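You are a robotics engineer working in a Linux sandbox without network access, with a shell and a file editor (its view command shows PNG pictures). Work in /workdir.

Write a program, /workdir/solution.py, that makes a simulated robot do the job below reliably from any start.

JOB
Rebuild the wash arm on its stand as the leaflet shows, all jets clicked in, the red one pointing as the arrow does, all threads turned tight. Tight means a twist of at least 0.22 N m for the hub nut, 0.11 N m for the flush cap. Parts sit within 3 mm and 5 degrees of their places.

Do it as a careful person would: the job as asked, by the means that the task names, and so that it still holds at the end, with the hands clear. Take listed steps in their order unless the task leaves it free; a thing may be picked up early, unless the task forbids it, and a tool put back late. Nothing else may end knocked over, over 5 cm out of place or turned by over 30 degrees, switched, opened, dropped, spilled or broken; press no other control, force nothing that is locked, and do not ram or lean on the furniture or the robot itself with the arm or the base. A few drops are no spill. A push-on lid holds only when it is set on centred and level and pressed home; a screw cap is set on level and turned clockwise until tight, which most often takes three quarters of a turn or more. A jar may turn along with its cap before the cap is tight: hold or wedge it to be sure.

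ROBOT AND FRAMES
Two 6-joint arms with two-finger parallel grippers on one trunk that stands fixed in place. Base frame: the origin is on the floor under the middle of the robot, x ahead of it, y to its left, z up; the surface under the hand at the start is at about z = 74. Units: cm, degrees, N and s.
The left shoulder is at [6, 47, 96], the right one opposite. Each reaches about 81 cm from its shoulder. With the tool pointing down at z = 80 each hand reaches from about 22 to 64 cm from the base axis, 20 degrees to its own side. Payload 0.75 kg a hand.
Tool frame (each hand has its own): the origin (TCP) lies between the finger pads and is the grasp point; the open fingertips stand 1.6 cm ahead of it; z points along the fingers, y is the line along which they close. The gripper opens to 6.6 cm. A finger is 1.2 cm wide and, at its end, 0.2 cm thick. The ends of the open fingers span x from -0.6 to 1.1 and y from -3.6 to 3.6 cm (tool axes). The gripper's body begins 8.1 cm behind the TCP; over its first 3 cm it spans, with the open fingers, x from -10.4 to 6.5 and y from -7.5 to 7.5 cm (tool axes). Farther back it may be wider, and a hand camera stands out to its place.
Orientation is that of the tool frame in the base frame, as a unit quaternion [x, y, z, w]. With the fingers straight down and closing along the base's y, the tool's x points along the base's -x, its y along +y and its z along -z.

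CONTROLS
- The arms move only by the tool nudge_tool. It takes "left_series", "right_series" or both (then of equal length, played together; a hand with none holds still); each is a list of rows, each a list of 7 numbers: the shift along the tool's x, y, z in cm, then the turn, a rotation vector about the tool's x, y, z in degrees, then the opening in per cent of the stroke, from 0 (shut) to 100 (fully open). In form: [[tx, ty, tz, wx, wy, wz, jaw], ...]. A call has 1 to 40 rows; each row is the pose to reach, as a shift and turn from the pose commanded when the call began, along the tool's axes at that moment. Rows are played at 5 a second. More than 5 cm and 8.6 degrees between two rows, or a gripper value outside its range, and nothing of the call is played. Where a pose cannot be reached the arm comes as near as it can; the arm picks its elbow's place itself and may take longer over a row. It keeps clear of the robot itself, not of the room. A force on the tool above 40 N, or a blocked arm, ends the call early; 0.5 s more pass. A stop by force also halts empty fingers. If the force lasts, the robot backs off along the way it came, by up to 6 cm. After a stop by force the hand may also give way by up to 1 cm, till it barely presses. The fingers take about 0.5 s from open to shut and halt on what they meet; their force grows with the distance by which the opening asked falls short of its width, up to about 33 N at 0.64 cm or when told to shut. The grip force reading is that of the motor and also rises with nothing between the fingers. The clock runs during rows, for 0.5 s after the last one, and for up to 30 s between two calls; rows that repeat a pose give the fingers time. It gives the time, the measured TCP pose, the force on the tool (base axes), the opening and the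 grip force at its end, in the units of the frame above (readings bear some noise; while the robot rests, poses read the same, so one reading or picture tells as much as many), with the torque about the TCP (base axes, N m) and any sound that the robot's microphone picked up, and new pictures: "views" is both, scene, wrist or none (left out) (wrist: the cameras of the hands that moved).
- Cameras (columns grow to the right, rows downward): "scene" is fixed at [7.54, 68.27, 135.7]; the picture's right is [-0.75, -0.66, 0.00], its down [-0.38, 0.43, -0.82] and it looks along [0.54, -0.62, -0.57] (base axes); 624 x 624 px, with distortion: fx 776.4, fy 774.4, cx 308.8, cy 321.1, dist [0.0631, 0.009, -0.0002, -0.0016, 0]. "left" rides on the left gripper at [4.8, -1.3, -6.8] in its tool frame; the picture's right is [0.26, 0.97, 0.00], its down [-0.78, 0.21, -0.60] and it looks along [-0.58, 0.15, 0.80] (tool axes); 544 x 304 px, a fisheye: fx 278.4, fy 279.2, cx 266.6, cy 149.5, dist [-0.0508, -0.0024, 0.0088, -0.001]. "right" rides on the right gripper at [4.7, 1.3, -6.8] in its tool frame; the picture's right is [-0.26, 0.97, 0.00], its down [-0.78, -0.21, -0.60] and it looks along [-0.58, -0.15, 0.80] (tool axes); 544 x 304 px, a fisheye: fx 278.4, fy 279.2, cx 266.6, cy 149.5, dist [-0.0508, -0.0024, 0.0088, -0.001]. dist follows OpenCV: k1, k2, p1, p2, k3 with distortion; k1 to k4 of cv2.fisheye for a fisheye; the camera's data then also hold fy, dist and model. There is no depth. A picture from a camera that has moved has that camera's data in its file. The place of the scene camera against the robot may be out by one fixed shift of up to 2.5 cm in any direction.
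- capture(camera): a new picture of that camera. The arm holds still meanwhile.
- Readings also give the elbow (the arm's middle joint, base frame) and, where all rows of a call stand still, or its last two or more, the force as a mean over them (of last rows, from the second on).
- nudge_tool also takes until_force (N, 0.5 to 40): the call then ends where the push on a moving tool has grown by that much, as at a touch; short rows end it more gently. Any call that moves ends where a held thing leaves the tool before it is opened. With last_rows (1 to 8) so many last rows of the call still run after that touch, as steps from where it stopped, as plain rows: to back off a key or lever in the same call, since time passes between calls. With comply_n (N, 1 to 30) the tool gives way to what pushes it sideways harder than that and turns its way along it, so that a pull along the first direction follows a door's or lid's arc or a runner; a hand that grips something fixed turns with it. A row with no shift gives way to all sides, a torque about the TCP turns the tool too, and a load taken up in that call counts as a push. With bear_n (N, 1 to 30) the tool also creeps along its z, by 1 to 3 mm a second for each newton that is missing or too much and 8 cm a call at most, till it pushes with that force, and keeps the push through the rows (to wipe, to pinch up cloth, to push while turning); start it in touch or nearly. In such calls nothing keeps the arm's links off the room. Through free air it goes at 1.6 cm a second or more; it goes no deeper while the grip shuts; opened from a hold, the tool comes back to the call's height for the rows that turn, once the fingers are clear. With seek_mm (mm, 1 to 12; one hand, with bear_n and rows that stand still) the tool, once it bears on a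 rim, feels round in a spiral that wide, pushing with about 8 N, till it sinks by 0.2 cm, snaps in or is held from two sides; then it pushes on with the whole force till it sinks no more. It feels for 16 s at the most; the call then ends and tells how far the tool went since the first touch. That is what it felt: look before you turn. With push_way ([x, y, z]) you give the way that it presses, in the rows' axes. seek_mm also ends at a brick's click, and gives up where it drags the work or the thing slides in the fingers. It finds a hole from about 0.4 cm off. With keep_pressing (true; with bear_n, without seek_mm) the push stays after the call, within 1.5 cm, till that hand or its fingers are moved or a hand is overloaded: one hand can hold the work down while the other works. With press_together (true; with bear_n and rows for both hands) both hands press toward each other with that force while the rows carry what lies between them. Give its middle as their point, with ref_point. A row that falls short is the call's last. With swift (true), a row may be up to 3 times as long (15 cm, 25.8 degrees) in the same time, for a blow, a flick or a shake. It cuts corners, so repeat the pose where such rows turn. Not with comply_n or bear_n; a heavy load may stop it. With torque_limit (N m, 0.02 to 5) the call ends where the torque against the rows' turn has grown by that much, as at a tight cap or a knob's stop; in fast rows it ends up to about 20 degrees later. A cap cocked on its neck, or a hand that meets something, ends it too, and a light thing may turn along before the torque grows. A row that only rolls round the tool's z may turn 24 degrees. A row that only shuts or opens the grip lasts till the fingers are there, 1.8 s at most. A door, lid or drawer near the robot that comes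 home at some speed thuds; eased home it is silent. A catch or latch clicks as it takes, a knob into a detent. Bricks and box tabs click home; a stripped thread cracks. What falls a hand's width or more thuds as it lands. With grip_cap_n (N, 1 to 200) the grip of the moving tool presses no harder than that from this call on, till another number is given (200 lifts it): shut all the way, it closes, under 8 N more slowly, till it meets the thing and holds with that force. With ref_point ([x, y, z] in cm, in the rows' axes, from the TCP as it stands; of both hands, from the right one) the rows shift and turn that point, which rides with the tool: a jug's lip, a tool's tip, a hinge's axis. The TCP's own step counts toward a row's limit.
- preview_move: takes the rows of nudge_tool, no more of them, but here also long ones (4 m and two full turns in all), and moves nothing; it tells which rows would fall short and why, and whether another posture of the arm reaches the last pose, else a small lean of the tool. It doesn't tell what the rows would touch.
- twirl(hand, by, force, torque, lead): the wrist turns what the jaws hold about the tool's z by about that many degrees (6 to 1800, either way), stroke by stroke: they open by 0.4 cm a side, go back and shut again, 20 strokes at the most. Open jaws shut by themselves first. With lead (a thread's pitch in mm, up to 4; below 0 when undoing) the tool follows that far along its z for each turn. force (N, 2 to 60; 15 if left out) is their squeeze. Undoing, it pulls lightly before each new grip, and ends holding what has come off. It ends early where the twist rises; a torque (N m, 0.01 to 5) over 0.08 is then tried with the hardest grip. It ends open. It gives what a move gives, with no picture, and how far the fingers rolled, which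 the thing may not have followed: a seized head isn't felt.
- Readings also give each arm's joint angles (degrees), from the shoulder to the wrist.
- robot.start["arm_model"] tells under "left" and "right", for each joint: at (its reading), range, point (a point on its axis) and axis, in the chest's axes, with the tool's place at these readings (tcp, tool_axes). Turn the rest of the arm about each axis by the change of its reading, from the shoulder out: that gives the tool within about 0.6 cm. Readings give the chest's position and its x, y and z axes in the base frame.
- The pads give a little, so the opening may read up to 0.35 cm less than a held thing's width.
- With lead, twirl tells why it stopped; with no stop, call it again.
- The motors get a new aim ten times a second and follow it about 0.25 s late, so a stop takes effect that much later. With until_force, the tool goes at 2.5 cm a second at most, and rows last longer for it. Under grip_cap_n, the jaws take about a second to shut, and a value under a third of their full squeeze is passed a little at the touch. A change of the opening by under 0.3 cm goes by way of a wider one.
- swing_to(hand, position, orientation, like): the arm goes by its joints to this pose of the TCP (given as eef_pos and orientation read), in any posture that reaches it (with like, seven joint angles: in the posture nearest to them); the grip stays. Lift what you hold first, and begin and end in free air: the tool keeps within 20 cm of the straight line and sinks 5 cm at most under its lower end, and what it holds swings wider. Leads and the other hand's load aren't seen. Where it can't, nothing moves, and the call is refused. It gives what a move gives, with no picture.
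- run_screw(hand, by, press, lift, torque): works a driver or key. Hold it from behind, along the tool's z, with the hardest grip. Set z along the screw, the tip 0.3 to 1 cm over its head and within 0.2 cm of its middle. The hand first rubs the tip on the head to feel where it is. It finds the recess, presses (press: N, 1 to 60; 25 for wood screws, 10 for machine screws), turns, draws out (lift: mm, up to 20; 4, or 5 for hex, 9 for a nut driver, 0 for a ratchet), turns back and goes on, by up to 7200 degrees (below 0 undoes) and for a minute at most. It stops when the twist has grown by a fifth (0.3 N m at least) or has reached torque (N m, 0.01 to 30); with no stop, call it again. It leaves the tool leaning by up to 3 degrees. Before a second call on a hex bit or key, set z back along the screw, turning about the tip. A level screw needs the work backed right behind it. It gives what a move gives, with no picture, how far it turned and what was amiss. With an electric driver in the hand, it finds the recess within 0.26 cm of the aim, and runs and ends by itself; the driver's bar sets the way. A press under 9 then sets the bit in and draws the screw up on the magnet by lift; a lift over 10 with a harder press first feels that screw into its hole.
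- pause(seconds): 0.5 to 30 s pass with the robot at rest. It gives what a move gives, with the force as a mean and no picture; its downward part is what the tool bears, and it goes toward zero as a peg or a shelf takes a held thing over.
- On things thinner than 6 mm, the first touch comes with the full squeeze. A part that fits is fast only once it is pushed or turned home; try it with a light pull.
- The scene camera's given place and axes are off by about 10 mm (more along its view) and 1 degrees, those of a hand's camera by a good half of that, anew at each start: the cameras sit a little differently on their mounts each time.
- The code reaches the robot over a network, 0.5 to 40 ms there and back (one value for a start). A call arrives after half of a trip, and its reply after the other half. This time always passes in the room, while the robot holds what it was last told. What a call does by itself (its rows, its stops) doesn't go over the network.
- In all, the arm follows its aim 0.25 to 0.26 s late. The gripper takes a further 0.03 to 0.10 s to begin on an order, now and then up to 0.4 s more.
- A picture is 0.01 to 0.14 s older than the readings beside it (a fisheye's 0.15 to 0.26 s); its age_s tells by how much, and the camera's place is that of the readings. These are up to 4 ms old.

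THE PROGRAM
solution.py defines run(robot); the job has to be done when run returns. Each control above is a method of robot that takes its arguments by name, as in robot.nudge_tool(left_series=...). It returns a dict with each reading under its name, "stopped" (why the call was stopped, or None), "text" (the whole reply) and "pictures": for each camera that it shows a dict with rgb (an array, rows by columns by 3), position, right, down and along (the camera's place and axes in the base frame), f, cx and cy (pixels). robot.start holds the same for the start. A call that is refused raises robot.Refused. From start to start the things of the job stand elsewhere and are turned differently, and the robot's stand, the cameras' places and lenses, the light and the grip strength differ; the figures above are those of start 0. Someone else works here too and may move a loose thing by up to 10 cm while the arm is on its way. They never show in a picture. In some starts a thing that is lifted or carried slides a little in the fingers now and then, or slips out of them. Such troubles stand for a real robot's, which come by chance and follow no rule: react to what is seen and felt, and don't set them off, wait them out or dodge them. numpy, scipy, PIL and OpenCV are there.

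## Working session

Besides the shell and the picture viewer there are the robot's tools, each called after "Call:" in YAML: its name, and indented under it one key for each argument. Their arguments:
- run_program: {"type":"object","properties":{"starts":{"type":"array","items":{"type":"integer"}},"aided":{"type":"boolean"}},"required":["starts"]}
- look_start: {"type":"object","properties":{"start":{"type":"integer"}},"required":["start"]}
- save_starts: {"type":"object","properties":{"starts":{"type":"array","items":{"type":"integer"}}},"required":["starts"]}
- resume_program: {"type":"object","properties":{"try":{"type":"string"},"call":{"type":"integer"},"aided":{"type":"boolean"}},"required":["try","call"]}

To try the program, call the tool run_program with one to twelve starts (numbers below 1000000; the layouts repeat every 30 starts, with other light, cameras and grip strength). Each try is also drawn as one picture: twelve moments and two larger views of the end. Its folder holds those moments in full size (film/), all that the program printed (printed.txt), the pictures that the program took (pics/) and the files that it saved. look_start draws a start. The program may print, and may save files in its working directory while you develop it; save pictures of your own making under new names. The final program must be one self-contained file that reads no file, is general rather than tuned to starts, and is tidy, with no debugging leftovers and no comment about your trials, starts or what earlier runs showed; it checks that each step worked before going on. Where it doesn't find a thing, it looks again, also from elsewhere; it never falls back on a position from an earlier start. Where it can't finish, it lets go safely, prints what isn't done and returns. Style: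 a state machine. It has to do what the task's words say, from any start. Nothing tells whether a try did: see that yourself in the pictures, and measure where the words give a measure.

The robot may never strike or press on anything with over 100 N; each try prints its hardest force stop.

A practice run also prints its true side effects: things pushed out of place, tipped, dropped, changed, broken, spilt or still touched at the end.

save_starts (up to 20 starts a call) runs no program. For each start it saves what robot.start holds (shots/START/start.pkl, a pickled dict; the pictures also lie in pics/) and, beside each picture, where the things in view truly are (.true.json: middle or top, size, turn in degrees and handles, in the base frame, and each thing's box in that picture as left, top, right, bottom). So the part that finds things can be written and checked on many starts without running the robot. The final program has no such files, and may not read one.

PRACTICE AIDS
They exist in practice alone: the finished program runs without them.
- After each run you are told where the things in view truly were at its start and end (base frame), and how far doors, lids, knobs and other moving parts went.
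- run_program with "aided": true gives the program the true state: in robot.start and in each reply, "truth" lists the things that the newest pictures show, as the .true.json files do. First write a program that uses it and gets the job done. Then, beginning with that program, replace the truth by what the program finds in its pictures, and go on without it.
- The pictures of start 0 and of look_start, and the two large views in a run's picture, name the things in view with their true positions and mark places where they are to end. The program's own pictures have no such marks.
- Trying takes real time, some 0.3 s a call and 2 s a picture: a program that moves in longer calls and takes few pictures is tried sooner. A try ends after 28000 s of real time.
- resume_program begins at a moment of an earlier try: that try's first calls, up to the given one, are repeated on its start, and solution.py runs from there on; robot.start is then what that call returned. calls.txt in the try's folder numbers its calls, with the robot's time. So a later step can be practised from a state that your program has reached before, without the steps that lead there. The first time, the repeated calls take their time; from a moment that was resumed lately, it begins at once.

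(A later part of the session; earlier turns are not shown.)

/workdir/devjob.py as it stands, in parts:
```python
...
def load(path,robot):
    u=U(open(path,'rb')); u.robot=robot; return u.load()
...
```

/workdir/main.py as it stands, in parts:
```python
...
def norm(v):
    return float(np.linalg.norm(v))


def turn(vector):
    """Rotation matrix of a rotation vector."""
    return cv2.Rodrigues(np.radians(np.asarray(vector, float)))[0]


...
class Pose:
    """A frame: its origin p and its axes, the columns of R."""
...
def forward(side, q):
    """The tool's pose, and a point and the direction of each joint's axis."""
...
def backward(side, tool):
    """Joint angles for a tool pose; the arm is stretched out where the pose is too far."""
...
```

```bash
cd /workdir; sed -n '56,100p' runs/026_start72/out.txt | cut -c1-170 | grep -v "the left arm was stopped"; sed -n '680,745p' runs/026_start88/out.txt | cut -c1-170 | grep -v "the right arm was stopped"
```

```text
    grip 2.56 -> 2.59 [32.52 -6.36 80.23] 
[143 t=260.3] check bearing bush 0.0 l 01:39:06
    #146 stand 0.52 d [-0.01 -0.02  0.01] z 74.07 dyaw -0.1 tilt 0.4
    #146 on seat bearing bush 0 0.51 [ 0.07 -0.07  0.21] tilt 1.9 yaw -0.1
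[146 t=263.4] choose bearing bush 0.0 l 01:39:10
[146 t=263.4] plan_fitting wash arm 0.0 l 01:39:10
    plan left wash arm [71.65 26.18 76.35] tilt 1 lean -35 cost 20.2 open 6.0 q [-21.  63.  47.  18.  37. -32.] insert  cpu 0.2
[146 t=263.4] pick wash arm 0.0 l 01:39:10
    #149 part 0.51/0.51 d [-0.02  0.11  0.02] tilt 0.3
    land n2 miss [-0.03 -0.06 -0.1 ]
    #154 part 0.43/0.43 d [-0.02 -0.03  0.06] tilt 0.4
    sink miss [ 0.16 -0.05  0.13]
    grip 0.00 -> 4.30 [71.29 26.29 77.22] 
    play {} stopped in row 9 (left hand): the force on the tool passed its limit at 40 N (the readings are from after the stop); the commanded pose is now the measured on
[157 t=282.4] recover wash arm 0.0 l 01:39:26
    play {} stopped in row 4 (left hand): the force on the tool passed its limit at 40 N (the readings are from after the stop); the commanded pose is now the measured on
[159 t=284.6] recover wash arm 0.0 l 01:39:29
    play {} stopped in row 5 (left hand): the force on the tool passed its limit at 40 N (the readings are from after the stop); the commanded pose is now the measured on
[161 t=286.9] recover wash arm 0.0 l 01:39:31
    play {} stopped in row 6 (left hand): the force on the tool passed its limit at 40 N (the readings are from after the stop); the commanded pose is now the measured on
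[163 t=289.5] recover wash arm 0.0 l 01:39:35
    play {} stopped in row 7 (left hand): the force on the tool passed its limit at 40 N (the readings are from after the stop); the commanded pose is now the measured on
[165 t=292.2] recover wash arm 0.0 l 01:39:38
    play {} stopped in row 6 (left hand): the force on the tool passed its limit at 40 N (the readings are from after the stop); the commanded pose is now the measured on
[167 t=294.8] recover wash arm 0.0 l 01:39:42
    play {} stopped in row 7 (left hand): the force on the tool passed its limit at 40 N (the readings are from after the stop); the commanded pose is now the measured on
[169 t=297.6] recover wash arm 0.0 l 01:39:46
    play {} stopped in row 6 (left hand): the force on the tool passed its limit at 40 N (the readings are from after the stop); the commanded pose is now the measured on
[171 t=300.2] recover wash arm 0.0 l 01:39:50
    play {} stopped in row 7 (left hand): the force on the tool passed its limit at 40 N (the readings are from after the stop); the commanded pose is now the measured on
[173 t=303.0] recover wash arm 0.0 l 01:39:54
[175 t=308.4] put_down wash arm 0.0 l 01:40:00
    #178 held 0.21 [ 1.13 -0.    2.19] d [0. 0. 0.] [0. 0. 0.]
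wash arm, put_down: the wash arm doesn't show between the fingers
cpu 43.3 calls 178 time 313.1
[991 t=1567.3] choose spray jet 7.5 r 02:05:25
[991 t=1567.3] look_again drive jet 10.5 r 02:05:25
    inspect 2
    stand [34.98 -1.16 78.56] tilt 0 yaw -75 0.57
    drive jet [ 67.66 -38.22  74.73] tilt 88 yaw -159 0.74
[997 t=1579.1] choose drive jet 10.5 r 02:05:32
[997 t=1579.1] plan_fitting drive jet 10.5 r 02:05:32
[997 t=1579.1] plan_clearing drive jet 10.5 r 02:05:32
    plan right drive jet [ 67.66 -38.22  74.73] tilt 88 lean -90 cost 27.5 open 3.2 q [   6.   58.   54.   10.   52. -117.] put_down 3 cpu 11.5
[997 t=1579.1] pick drive jet 10.5 r 02:05:44
    #1000 part 0.66/0.74 d [-0.07  0.12  0.04] tilt 90.6
    land n1 miss [-0.08 -0.    0.16]
    #1004 part 0.59/0.70 d [-0.05 -0.03  0.02] tilt 91.2
    sink miss [ 0.31  0.24 -0.02]
    land n2 miss [-0.01 -0.02 -0.02]
    #1010 part 0.57/0.70 d [ 0.02  0.01 -0.02] tilt 91.5
    sink miss [ 0.01  0.02 -0.08]
    grip 0.00 -> 1.46 [ 67.05 -37.92  76.14] 
    #1015 held 0.48 [1.88 0.03 1.56] d [0.17 0.03 0.13] [ 0.  -7.9  1.7]
[1015 t=1614.6] put_down drive jet 10.5 r 02:06:05
    play {} stopped in row 23 (right hand): the force on the tool passed its limit at 40 N (the readings are from after the stop); the commanded pose is now the measured 
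[1016 t=1619.7] recover drive jet 10.5 r 02:06:09
[1018 t=1622.2] put_down drive jet 10.5 r 02:06:11
    play {} stopped in row 5 (right hand): the force on the tool passed its limit at 40 N (the readings are from after the stop); the commanded pose is now the measured o
[1019 t=1623.6] recover drive jet 10.5 r 02:06:12
[1021 t=1626.3] put_down drive jet 10.5 r 02:06:14
    play {} stopped in row 7 (right hand): the force on the tool passed its limit at 40 N (the readings are from after the stop); the commanded pose is now the measured o
[1022 t=1628.2] recover drive jet 10.5 r 02:06:16
[1024 t=1632.7] put_down drive jet 10.5 r 02:06:19
    play {} stopped in row 7 (right hand): the force on the tool passed its limit at 40 N (the readings are from after the stop); the commanded pose is now the measured o
[1025 t=1634.5] recover drive jet 10.5 r 02:06:20
[1027 t=1638.8] put_down drive jet 10.5 r 02:06:23
    #1030 held 0.37 [1.9  0.01 1.61] d [ 0.02 -0.02  0.05] [ 0.1 -2.8 -0.5]
    land n2 miss [-0.39 -0.54 -0.29]
    sink miss [-0.39 -0.57 -0.5 ]
    grip 2.54 -> 2.56 [ 38.22 -56.5   76.55] 
[1036 t=1651.2] choose drive jet 10.5 r 02:06:33
[1036 t=1651.2] look_again drive jet 10.5 r 02:06:33
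    play {} stopped in row 21 (right hand): the force on the tool passed its limit at 40 N (the readings are from after the stop); the commanded pose is now the measured 
    stand [34.98 -1.16 78.56] tilt 0 yaw -75 0.57
    drive jet [ 37.   -57.    75.01] tilt 90 yaw 78 0.74
[1040 t=1661.4] recover drive jet 10.5 r 02:06:39
    grip 6.60 -> 6.55 [ 32.57 -57.29  89.2 ] 
[1043 t=1665.6] choose drive jet 10.5 r 02:06:42
[1043 t=1665.6] look_again drive jet 10.5 r 02:06:42
    play {} stopped in row 22 (right hand): the force on the tool passed its limit at 40 N (the readings are from after the stop); the commanded pose is now the measured 
    stand [34.98 -1.16 78.56] tilt 0 yaw -75 0.57
    drive jet [ 37.   -57.    75.01] tilt 90 yaw 78 0.74
[1047 t=1676.5] recover drive jet 10.5 r 02:06:48
    grip 6.60 -> 6.55 [ 32.64 -57.24  88.84] 
[1050 t=1680.9] choose drive jet 10.5 r 02:06:50
[1050 t=1680.9] look_again drive jet 10.5 r 02:06:50
    play {} stopped in row 22 (right hand): the force on the tool passed its limit at 40 N (the readings are from after the stop); the commanded pose is now the measured 
    stand [34.98 -1.16 78.56] tilt 0 yaw -75 0.57
    drive jet [ 37.   -57.    75.01] tilt 90 yaw 78 0.74
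[1054 t=1691.9] recover drive jet 10.5 r 02:06:56
    grip 6.60 -> 6.55 [ 32.79 -57.26  88.61] 
[1057 t=1696.3] choose drive jet 10.5 r 02:06:58
[1057 t=1696.3] finish drive jet 10.5 r 02:06:58
```

View /workdir/runs/026_start72/film.png

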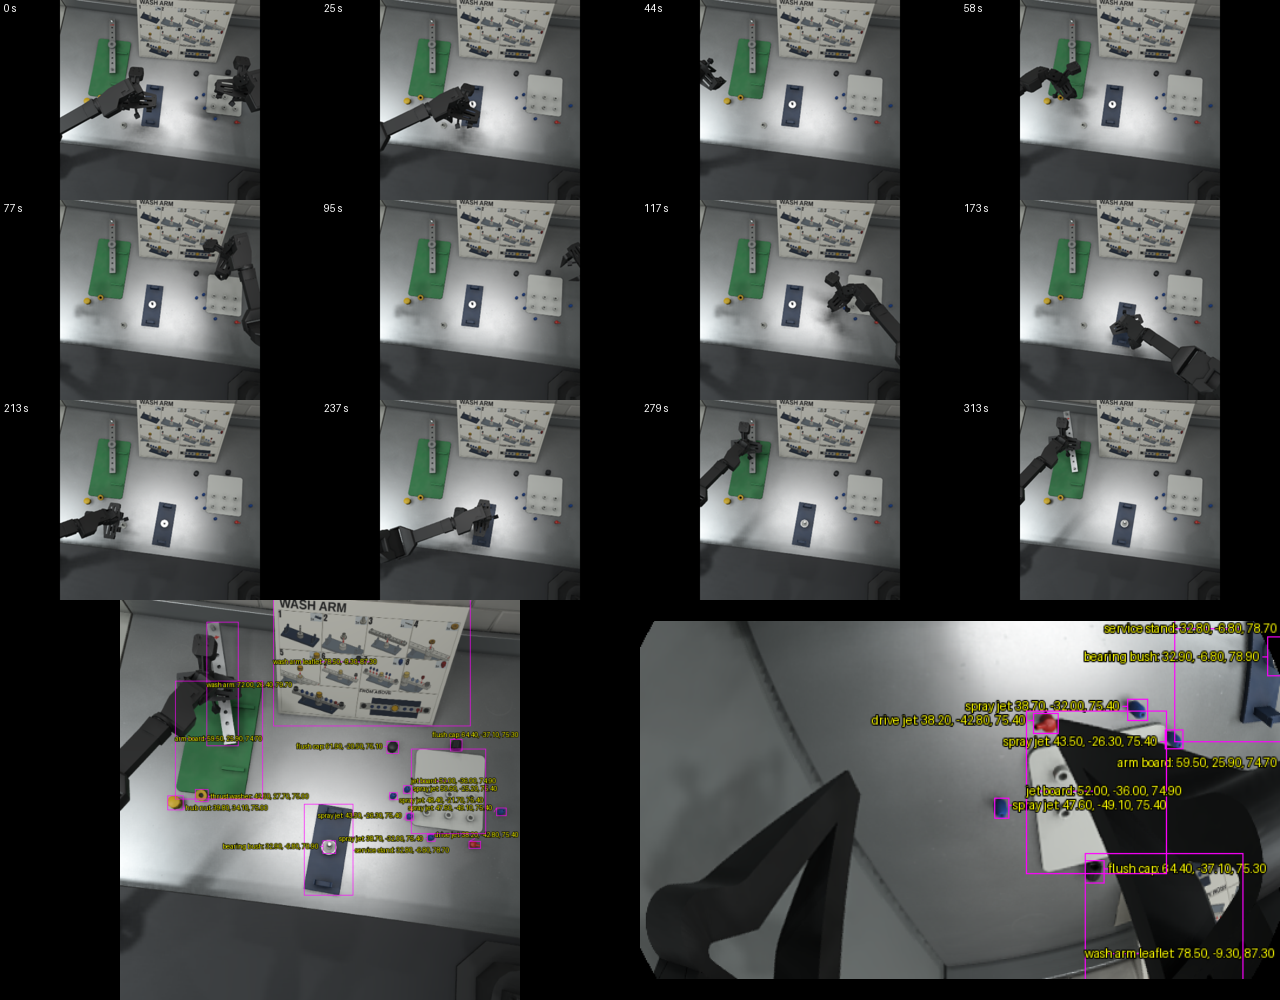

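```bash
cd /workdir; cat > fs.py <<'E'
import pickle,sys,glob,numpy as np, main as M
np.set_printoptions(precision=1,suppress=True,linewidth=200)
L=pickle.load(open(glob.glob('runs/'+sys.argv[1])[0]+'/log.pkl','rb')); s=sys.argv[2]
for i in range(int(sys.argv[3]),int(sys.argv[4])):
    n,k,r=L[i]
    if s+'_eef_pos' in r and n!='capture':
        print(i,n[:5],len(k.get(s+'_series',[])),np.array(r[s+'_eef_pos']),'q',M.backward(s,M.Pose(r[s+'_eef_pos'],M.Rotation.from_quat(r[s+'_orientation']).as_matrix())).round(),'F',np.array(r[s+'_wrist_force']),(r['stopped'] or '')[11:18],(r['stopped'] or '')[-110:] if i<int(sys.argv[3])+3 else '')
E
python3 fs.py 026_start72 left 155 177; python3 fs.py 026_start88 right 1014 1043
```

```text
155 nudge 5 [71.2 24.9 77.7] q [-23.  64.  46.  24.  38. -30.] F [-11.7   3.8   4.2]  
156 nudge 3 [71.3 24.8 77.7] q [-23.  64.  46.  25.  38. -31.] F [-9.7  4.5  3.8]  
157 nudge 9 [70.6 25.2 77.8] q [-23.  63.  46.  23.  41. -29.] F [10.1 -5.4 -1.4] row 9 ( ol passed its limit at 40 N (the readings are from after the stop); the commanded pose is now the measured one
158 nudge 2 [70.5 25.3 77.8] q [-23.  63.  46.  23.  41. -29.] F [14.3 -5.8 -7. ]  
159 nudge 20 [70.2 25.4 77.8] q [-23.  63.  46.  22.  42. -29.] F [ 7.8 -3.3 -1.3] row 4 ( 
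160 nudge 2 [70.2 25.4 77.8] q [-23.  63.  46.  22.  42. -28.] F [ 4.4 -2.2 -5.9]  
161 nudge 20 [69.8 25.6 77.8] q [-23.  63.  46.  22.  44. -28.] F [ 4.7 -2.1 -2.1] row 5 ( 
162 nudge 2 [69.8 25.6 77.8] q [-23.  63.  46.  22.  44. -28.] F [-1.5  1.2 -4.5]  
163 nudge 20 [69.2 25.9 77.8] q [-23.  62.  46.  21.  47. -27.] F [ 0.5 -1.  -1. ] row 6 ( 
164 nudge 2 [69.2 25.9 77.9] q [-23.  62.  46.  21.  47. -27.] F [ 0.4  0.5 -4.4]  
165 nudge 20 [68.4 26.3 77.9] q [-23.  62.  46.  21.  50. -26.] F [12.2 -4.6 -0.8] row 7 ( 
166 nudge 2 [68.3 26.4 77.9] q [-23.  62.  46.  20.  51. -26.] F [-2.3  0.9 -4.4]  
167 nudge 20 [67.7 26.6 78. ] q [-23.  62.  46.  20.  53. -25.] F [-2.3  0.7 -0.3] row 6 ( 
168 nudge 2 [67.7 26.6 78. ] q [-23.  62.  46.  20.  53. -25.] F [16.5 -7.7 -6.6]  
169 nudge 20 [67.  27.  78.2] q [-23.  61.  46.  19.  56. -24.] F [-2.6  1.  -2. ] row 7 ( 
170 nudge 2 [66.9 27.1 78.2] q [-23.  61.  46.  19.  56. -24.] F [ 2.3 -0.7 -4.3]  
171 nudge 20 [66.2 27.5 78.2] q [-23.  61.  45.  19.  59. -22.] F [ 0.1 -0.5 -1.6] row 6 ( 
172 nudge 2 [66.2 27.4 78.2] q [-23.  61.  46.  19.  59. -22.] F [ 9.6 -4.1 -6.1]  
173 nudge 20 [65.5 27.9 78.2] q [-23.  61.  46.  19.  61. -22.] F [11.1 -5.2  0.1] row 7 ( 
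174 nudge 2 [65.3 27.9 78.2] q [-23.  61.  46.  19.  62. -22.] F [-3.4  1.6 -3.9]  
175 nudge 20 [65.3 28.  89.2] q [-23.  55.  36.  17.  77. -18.] F [21.  -8.7 -2.4]  
176 nudge 15 [71.4 25.  81. ] q [-23.  61.  46.  24.  41. -29.] F [ 9.  -3.5 -3.6]  
1014 pause 0 [ 67.8 -37.8  79.7] q [   6.   53.   58.   10.   48. -113.] F [16.6  1.8 -3.2]  
1016 nudge 26 [ 39.1 -56.4  87. ] q [-17.  11. 115.   3.  59.  -6.] F [ 3.2 -1.1 -6.1] row 23  ol passed its limit at 40 N (the readings are from after the stop); the commanded pose is now the measured one
1017 nudge 2 [ 39.2 -56.4  87.7] q [-17.  10. 115.   3.  59.  -6.] F [ 2.9 -0.6 -4.2]  
1018 nudge 5 [ 39.5 -56.5  90.2] q [-17.   6. 114.   3.  61.  -6.] F [-3.8  0.9 -1.1]  
1019 nudge 8 [ 39.  -56.4  87.2] q [-17.  11. 114.   3.  60.  -6.] F [ 1.2  0.8 -7.1] row 5 ( 
1020 nudge 2 [ 39.3 -56.5  87.8] q [-17.  10. 114.   3.  60.  -6.] F [ 3.3 -0.2 -4.9]  
1021 nudge 5 [ 39.8 -56.5  90.2] q [-17.   7. 113.   3.  61.  -5.] F [-2.6 -0.3 -0.2]  
1022 nudge 8 [ 39.5 -56.5  80.5] q [-17.  19. 117.   3.  47.  -6.] F [ 6.  -0.2 -6.5] row 7 ( 
1023 nudge 2 [ 39.7 -56.6  81. ] q [-17.  19. 117.   3.  47.  -6.] F [ 4.6 -1.6 -6.5]  
1024 nudge 15 [ 39.8 -56.4  89.8] q [-17.   7. 113.   3.  61.  -6.] F [-0.3  0.3 -1.4]  
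1025 nudge 8 [ 39.3 -56.5  81.2] q [-17.  18. 118.   3.  48.  -6.] F [ 7.  -1.5 -7. ] row 7 ( 
1026 nudge 2 [ 39.5 -56.5  81.6] q [-17.  18. 117.   3.  48.  -6.] F [ 4.  -1.3 -6.2]  
1027 nudge 14 [ 39.5 -56.4  89.8] q [-17.   7. 113.   3.  61.  -6.] F [-1.9  1.  -0.7]  
1028 nudge 8 [ 39.4 -56.6  79.9] q [-17.  20. 118.   3.  46.  -6.] F [ 5.4  3.3 -1.2]  
1029 pause 0 [ 39.4 -56.6  79.9] q [-17.  20. 118.   3.  46.  -6.] F [4.4 1.7 0.3]  
1031 nudge 6 [ 39.7 -56.5  77.2] q [-17.  26. 115.   2.  45.  -5.] F [0.1 6.  5.8]  
1032 nudge 6 [ 39.3 -56.5  76.8] q [-17.  26. 116.   2.  45.  -5.] F [5.  5.6 6.9]  
1033 nudge 4 [ 39.4 -56.5  76.4] q [-17.  27. 116.   3.  44.  -5.] F [-4.1 10.  16.6]  
1034 nudge 2 [ 39.4 -56.5  76.4] q [-17.  27. 116.   3.  45.  -5.] F [ 5.2  4.1 -0.4]  
1035 nudge 3 [ 39.4 -56.5  76.4] q [-17.  27. 116.   3.  45.  -5.] F [ 2.9  5.8 -2.1]  
1036 nudge 9 [ 39.  -56.3  81.3] q [-17.  20. 115.   3.  53.  -5.] F [-3.8  6.1 -3.9]  
1037 nudge 19 [ 37.  -53.   82.3] q [-12.   9. 130.   3.  38.  54.] F [ 2.4 -1.  -3.7]  
1038 pause 0 [ 37.  -53.   82.3] q [-12.   9. 130.   3.  38.  54.] F [ 2.3 -1.  -4.3]  
1040 nudge 25 [ 33.5 -57.2  88.9] q [-22.  -4. 130.   4.  50. -49.] F [ 3.7 -0.9 -4.9] row 21  
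1041 nudge 2 [ 33.6 -57.2  89.2] q [-22.  -5. 130.   4.  50. -49.] F [ 5.3 -0.8 -4.6]  
1042 nudge 3 [ 33.6 -57.2  89.2] q [-22.  -5. 130.   4.  50. -49.] F [ 4.7 -0.3 -5. ]  
```

View /workdir/runs/026_start88/film.png

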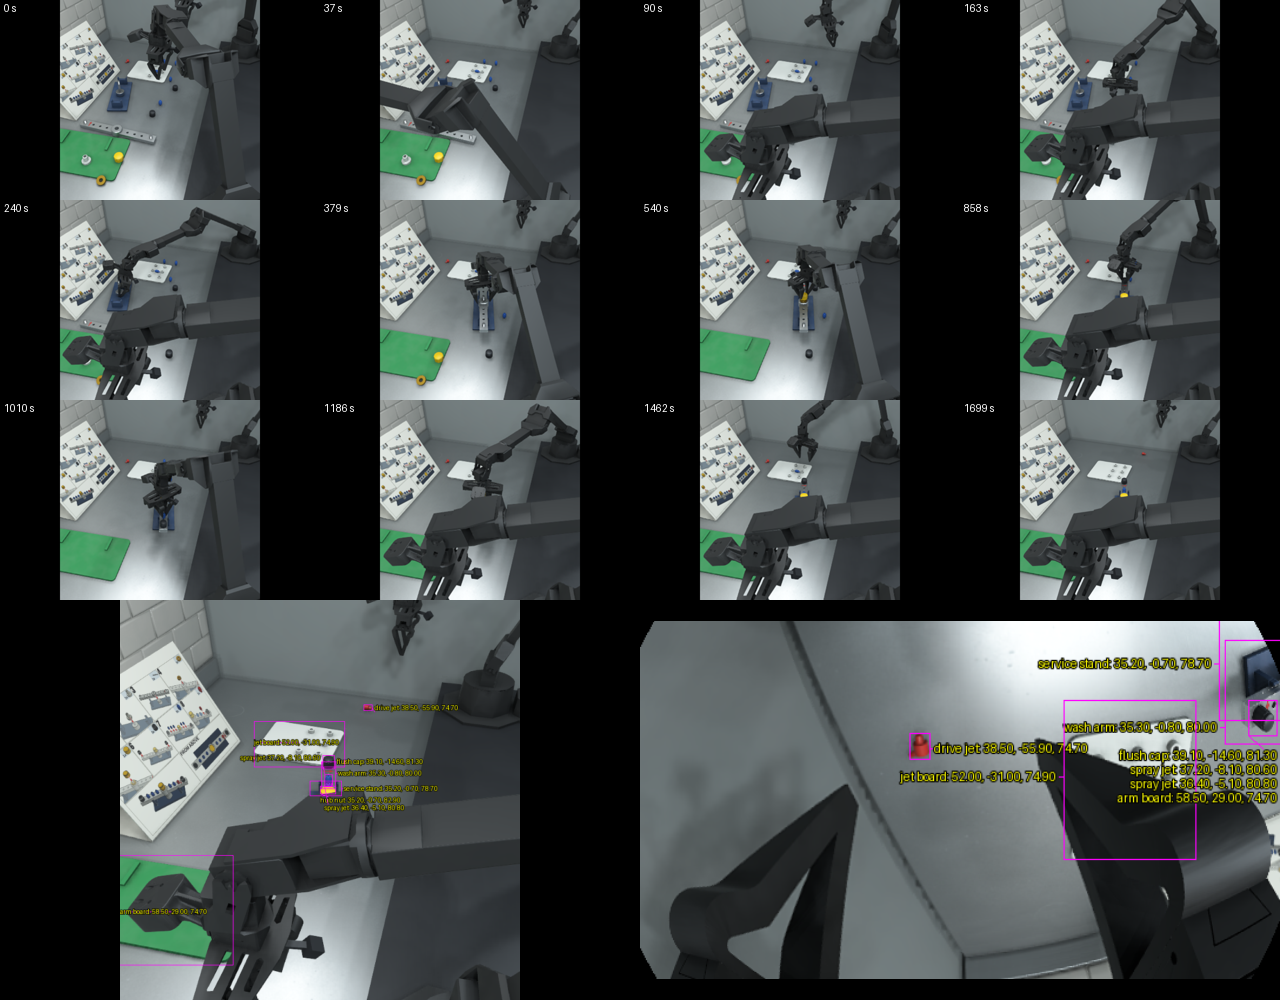

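```bash
cd /workdir; export OMP_NUM_THREADS=1; ls runs/026_start72/film runs/026_start72/dbg | tr '\n' ' '; python3 - <<'E'
import cv2,glob,numpy as np
d='runs/026_start72/'
F=sorted(glob.glob(d+'film/*'))
a=[cv2.imread(f) for f in F[-2:]] if len(F)<13 else [cv2.imread(f) for f in F if 'scene' in f or True][10:12]
print([x.shape for x in a])
a=[cv2.resize(x[:330,:330],(544,544),interpolation=cv2.INTER_CUBIC) for x in a]
b=[cv2.imread(f) for f in (d+'dbg/0154_part.jpg',d+'dbg/0178_held.jpg')]
cv2.imwrite('v/a.png',np.vstack([np.hstack(a),*b]))
E
```

```text
runs/026_start72/dbg: 0079_stand.jpg 0085_stand.jpg 0109_part.jpg 0114_part.jpg 0119_held.jpg 0122_held.jpg 0122_stand.jpg 0127_held.jpg 0127_stand.jpg 0135_held.jpg 0135_stand.jpg 0139_held.jpg 0139_stand.jpg 0146_stand.jpg 0149_part.jpg 0154_part.jpg 0178_held.jpg  runs/026_start72/film: 00_0s.png 01_25s.png 02_44s.png 03_58s.png 04_77s.png 05_95s.png 06_117s.png 07_173s.png 08_213s.png 09_237s.png 10_279s.png 11_313s.png [(400, 640, 3), (400, 640, 3)]
```

View /workdir/v/a.png

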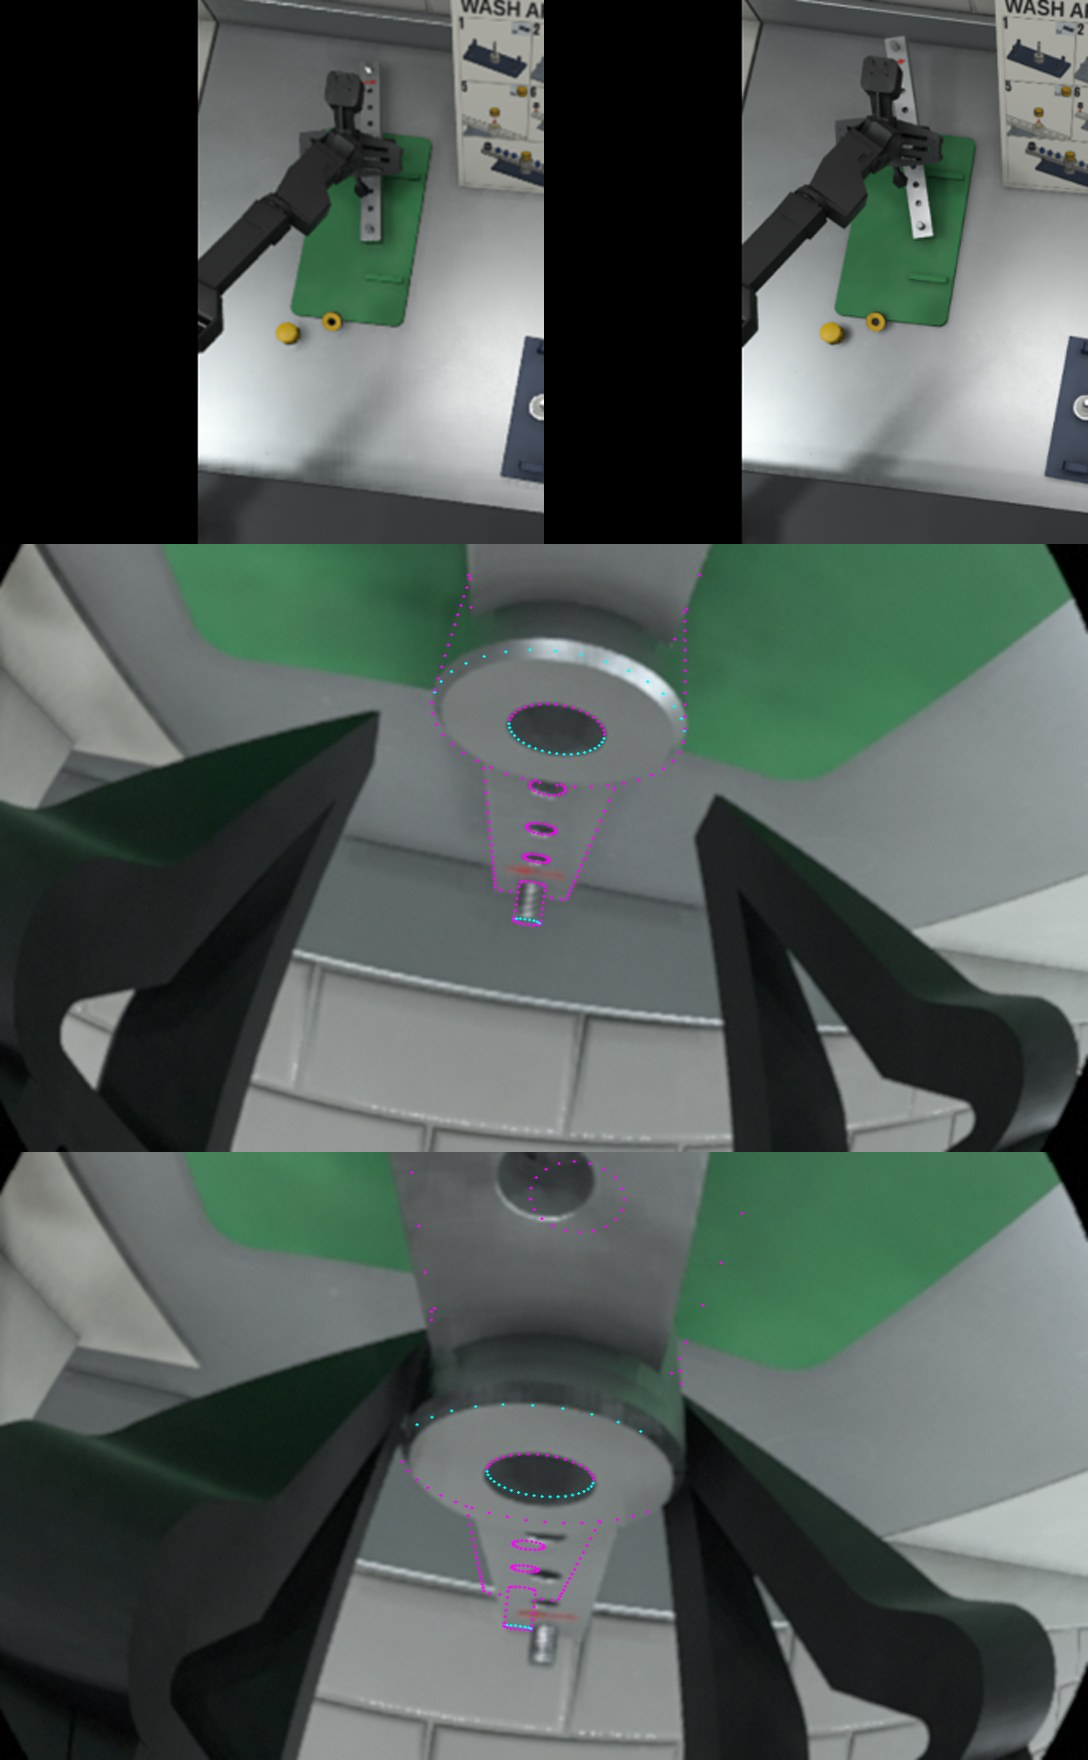

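```bash
cd /workdir; export OMP_NUM_THREADS=1 OPENBLAS_NUM_THREADS=1; cat > t18.py <<'E'
# force reading vs command-reading, from logs (commands re-integrated from rows)
import pickle,glob,numpy as np, main as M
np.set_printoptions(precision=2,suppress=True,linewidth=200)
def data(run,s):
    L=pickle.load(open(glob.glob('runs/'+run)[0]+'/log.pkl','rb')); D=[]
    P=lambda r:M.Pose(r[s+'_eef_pos'],M.Rotation.from_quat(r[s+'_orientation']).as_matrix())
    C=P(L[0][2])
    for i,(n,k,r) in enumerate(L):
        if n=='nudge_tool' and s+'_series' in k:
            w=k[s+'_series'][-1]; C=C@M.Pose(w[:3],M.turn(w[3:6]))
            if r['stopped'] or 'out of reach' in r['text']: C=P(r); continue
            D.append((i,M.backward(s,C),M.backward(s,P(r)),np.r_[r[s+'_wrist_force'],r[s+'_wrist_torque']]))
    return D
for run,s in (('026_start72','left'),('026_start61','left'),('026_start61','right'),('026_start88','right')):
    D=data(run,s); T=[];E=[];Q=[]
    for i,c,q,F in D:
        tool,p,a=M.forward(s,q); T.append(np.cross(a,tool.p-p)@F[:3]/100+a@F[3:]); E.append(c-q); Q.append(q)
    T,E,Q=map(np.array,(T,E,Q)); F=np.array([np.linalg.norm(d[3][:3]) for d in D])
    print(run,s,len(D))
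    for lo,hi in((20,40),(40,50),(50,60),(60,80),(80,140)):
        m=(Q[:,2]>lo)&(Q[:,2]<=hi)
        if m.sum()>3: print('  q3',lo,hi,m.sum(),'F max %.0f p90 %.0f'%(F[m].max(),np.percentile(F[m],90)),'tau2',np.percentile(T[m,1],[5,95]),'tau3',np.percentile(T[m,2],[5,95]),'tau5',np.percentile(T[m,4],[5,95]),'slope',[round(np.polyfit(np.radians(E[m,j]),T[m,j],1)[0]) for j in (1,2)])
    if '72' in run:
        for d,t,e in list(zip(D,T,E))[-16:]: print(d[0],d[2].round(),'c-q',e,'tau',t,'F',d[3][:3])
E
python3 t18.py
```

```text
026_start72 left 55
  q3 20 40 19 F max 23 p90 20 tau2 [-3.06  2.43] tau3 [-3.49  3.16] tau5 [-4.15  2.28] slope [-124, 39]
  q3 40 50 19 F max 19 p90 14 tau2 [-2.24  3.17] tau3 [-2.39  2.19] tau5 [-1.99  1.32] slope [-251, 7]
  q3 80 140 12 F max 6 p90 5 tau2 [-1.72  1.03] tau3 [-1.87  1.89] tau5 [-1.09  0.7 ] slope [-122, -115]
150 [-23.  60.  46.  23.  42. -29.] c-q [ 0.08 -0.83  0.61  1.35 -0.54 -0.46] tau [ 0.05 -0.01 -0.21 -0.05 -0.08 -0.09] F [ 1.6 -0.7 -0.1]
151 [-23.  61.  46.  24.  39. -30.] c-q [0.32 0.09 0.32 0.81 0.18 0.05] tau [ 0.82 -2.08 -0.56  0.19  0.26 -0.03] F [-3.7  2.6  3.8]
152 [-23.  61.  46.  24.  40. -29.] c-q [ 0.2   0.16  0.49  1.06 -0.16 -0.4 ] tau [-0.04 -3.67 -2.76  0.2  -0.96 -0.08] F [ 4.3 -1.7  4.6]
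155 [-23.  64.  46.  24.  38. -30.] c-q [ 0.22  0.02  0.39  1.4  -0.63 -0.73] tau [-0.02 -0.43  1.77 -0.12  1.79  0.  ] F [-11.7   3.8   4.2]
156 [-23.  64.  46.  25.  38. -31.] c-q [ 0.25 -0.1   0.44  1.01 -0.27 -0.37] tau [ 0.69 -0.78  1.18  0.02  1.26  0.02] F [-9.7  4.5  3.8]
158 [-23.  63.  46.  23.  41. -29.] c-q [ 0.1  -0.78 -0.32 -0.26  0.04  0.18] tau [-0.6   2.05 -1.28 -0.1  -1.9  -0.03] F [14.3 -5.8 -7. ]
160 [-23.  63.  46.  22.  42. -28.] c-q [ 0.07 -0.83 -0.24 -0.05  0.1  -0.08] tau [-0.51  2.87  0.72 -0.32 -0.6  -0.07] F [ 4.4 -2.2 -5.9]
162 [-23.  63.  46.  22.  44. -28.] c-q [ 0.13 -0.85 -0.21 -0.3  -0.03  0.33] tau [ 0.39  3.14  1.97 -0.26  0.48 -0.06] F [-1.5  1.2 -4.5]
164 [-23.  62.  46.  21.  47. -27.] c-q [ 0.1  -0.81 -0.22 -0.28 -0.18  0.14] tau [ 0.4   2.97  1.66 -0.07  0.41  0.05] F [ 0.4  0.5 -4.4]
166 [-23.  62.  46.  20.  51. -26.] c-q [ 0.04 -0.82 -0.04  0.19 -0.55 -0.37] tau [ 0.14  3.46  2.39 -0.16  0.9   0.04] F [-2.3  0.9 -4.4]
168 [-23.  62.  46.  20.  53. -25.] c-q [ 0.12 -0.8  -0.43 -0.19  0.45  0.35] tau [-1.36  1.23 -2.35 -0.04 -2.77  0.07] F [16.5 -7.7 -6.6]
170 [-23.  61.  46.  19.  56. -24.] c-q [ 0.15 -0.74 -0.34 -0.46 -0.08  0.16] tau [ 0.12  2.56  1.08 -0.21  0.02 -0.03] F [ 2.3 -0.7 -4.3]
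172 [-23.  61.  46.  19.  59. -22.] c-q [ 0.07 -0.83 -0.41  0.05  0.44  0.08] tau [-0.57  2.06 -0.69 -0.07 -1.65  0.03] F [ 9.6 -4.1 -6.1]
174 [-23.  61.  46.  19.  62. -22.] c-q [ 0.14 -0.89  0.02 -0.14 -0.53  0.02] tau [ 0.25  2.94  2.16 -0.15  0.72  0.02] F [-3.4  1.6 -3.9]
175 [-23.  55.  36.  17.  77. -18.] c-q [ 0.12 -1.17  0.07  0.17 -0.17 -0.21] tau [-1.1   0.16 -3.36  0.02 -4.13  0.01] F [21.  -8.7 -2.4]
176 [-23.  61.  46.  24.  41. -29.] c-q [-0.04 -0.59 -0.25 -0.07 -0.21  0.11] tau [-0.25  1.19 -0.78 -0.08 -1.07 -0.04] F [ 9.  -3.5 -3.6]
026_start61 left 182
  q3 20 40 5 F max 16 p90 11 tau2 [-0.62  2.37] tau3 [-0.35  2.93] tau5 [0.05 2.12] slope [-65, -23]
  q3 40 50 61 F max 29 p90 18 tau2 [-2.4   2.63] tau3 [-3.34  4.1 ] tau5 [-1.82  3.36] slope [-63, -3]
  q3 50 60 19 F max 26 p90 22 tau2 [-5.36  2.8 ] tau3 [-3.35  3.18] tau5 [-3.14  2.33] slope [-115, -31]
  q3 60 80 35 F max 26 p90 21 tau2 [-1.88  2.29] tau3 [-3.68  2.92] tau5 [-3.24  1.99] slope [-56, -136]
  q3 80 140 62 F max 13 p90 8 tau2 [-2.2   1.34] tau3 [-3.14  1.86] tau5 [-1.73  1.06] slope [-74, -97]
026_start61 right 478
  q3 40 50 4 F max 16 p90 15 tau2 [-0.52  1.87] tau3 [-1.7   3.27] tau5 [-1.09  1.94] slope [-12, 1]
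  q3 50 60 63 F max 24 p90 18 tau2 [-2.76  2.53] tau3 [-5.2  3.8] tau5 [-3.09  2.68] slope [-31, -19]
  q3 60 80 288 F max 20 p90 12 tau2 [-5.17  1.35] tau3 [-4.61  2.38] tau5 [-2.06  1.48] slope [-51, 0]
  q3 80 140 122 F max 14 p90 9 tau2 [-2.1  1.1] tau3 [-2.25  2.36] tau5 [-1.17  1.53] slope [-26, 2]
026_start88 right 510
  q3 20 40 23 F max 23 p90 22 tau2 [-7.14  0.54] tau3 [-6.48  3.46] tau5 [-4.19  3.66] slope [-61, -2]
  q3 40 50 80 F max 23 p90 19 tau2 [-8.98  2.48] tau3 [-6.37  4.58] tau5 [-2.73  3.56] slope [-157, -84]
  q3 50 60 58 F max 26 p90 19 tau2 [-9.28  1.32] tau3 [-7.18  3.82] tau5 [-2.75  2.77] slope [-91, 7]
  q3 60 80 40 F max 26 p90 24 tau2 [-3.33  3.01] tau3 [-3.17  2.41] tau5 [-2.53  1.22] slope [-85, -9]
  q3 80 140 309 F max 27 p90 11 tau2 [-2.73  1.64] tau3 [-3.03  2.56] tau5 [-1.48  1.93] slope [-115, -62]
```

```bash
cd /workdir && wc -l src/*.py
```

```text
   173 src/a_base.py
   142 src/b_camera.py
   195 src/c_arm.py
   195 src/d_shapes.py
   308 src/e_fit.py
   258 src/f_find.py
   315 src/g_plan.py
   549 src/h_job.py
  2135 total
```

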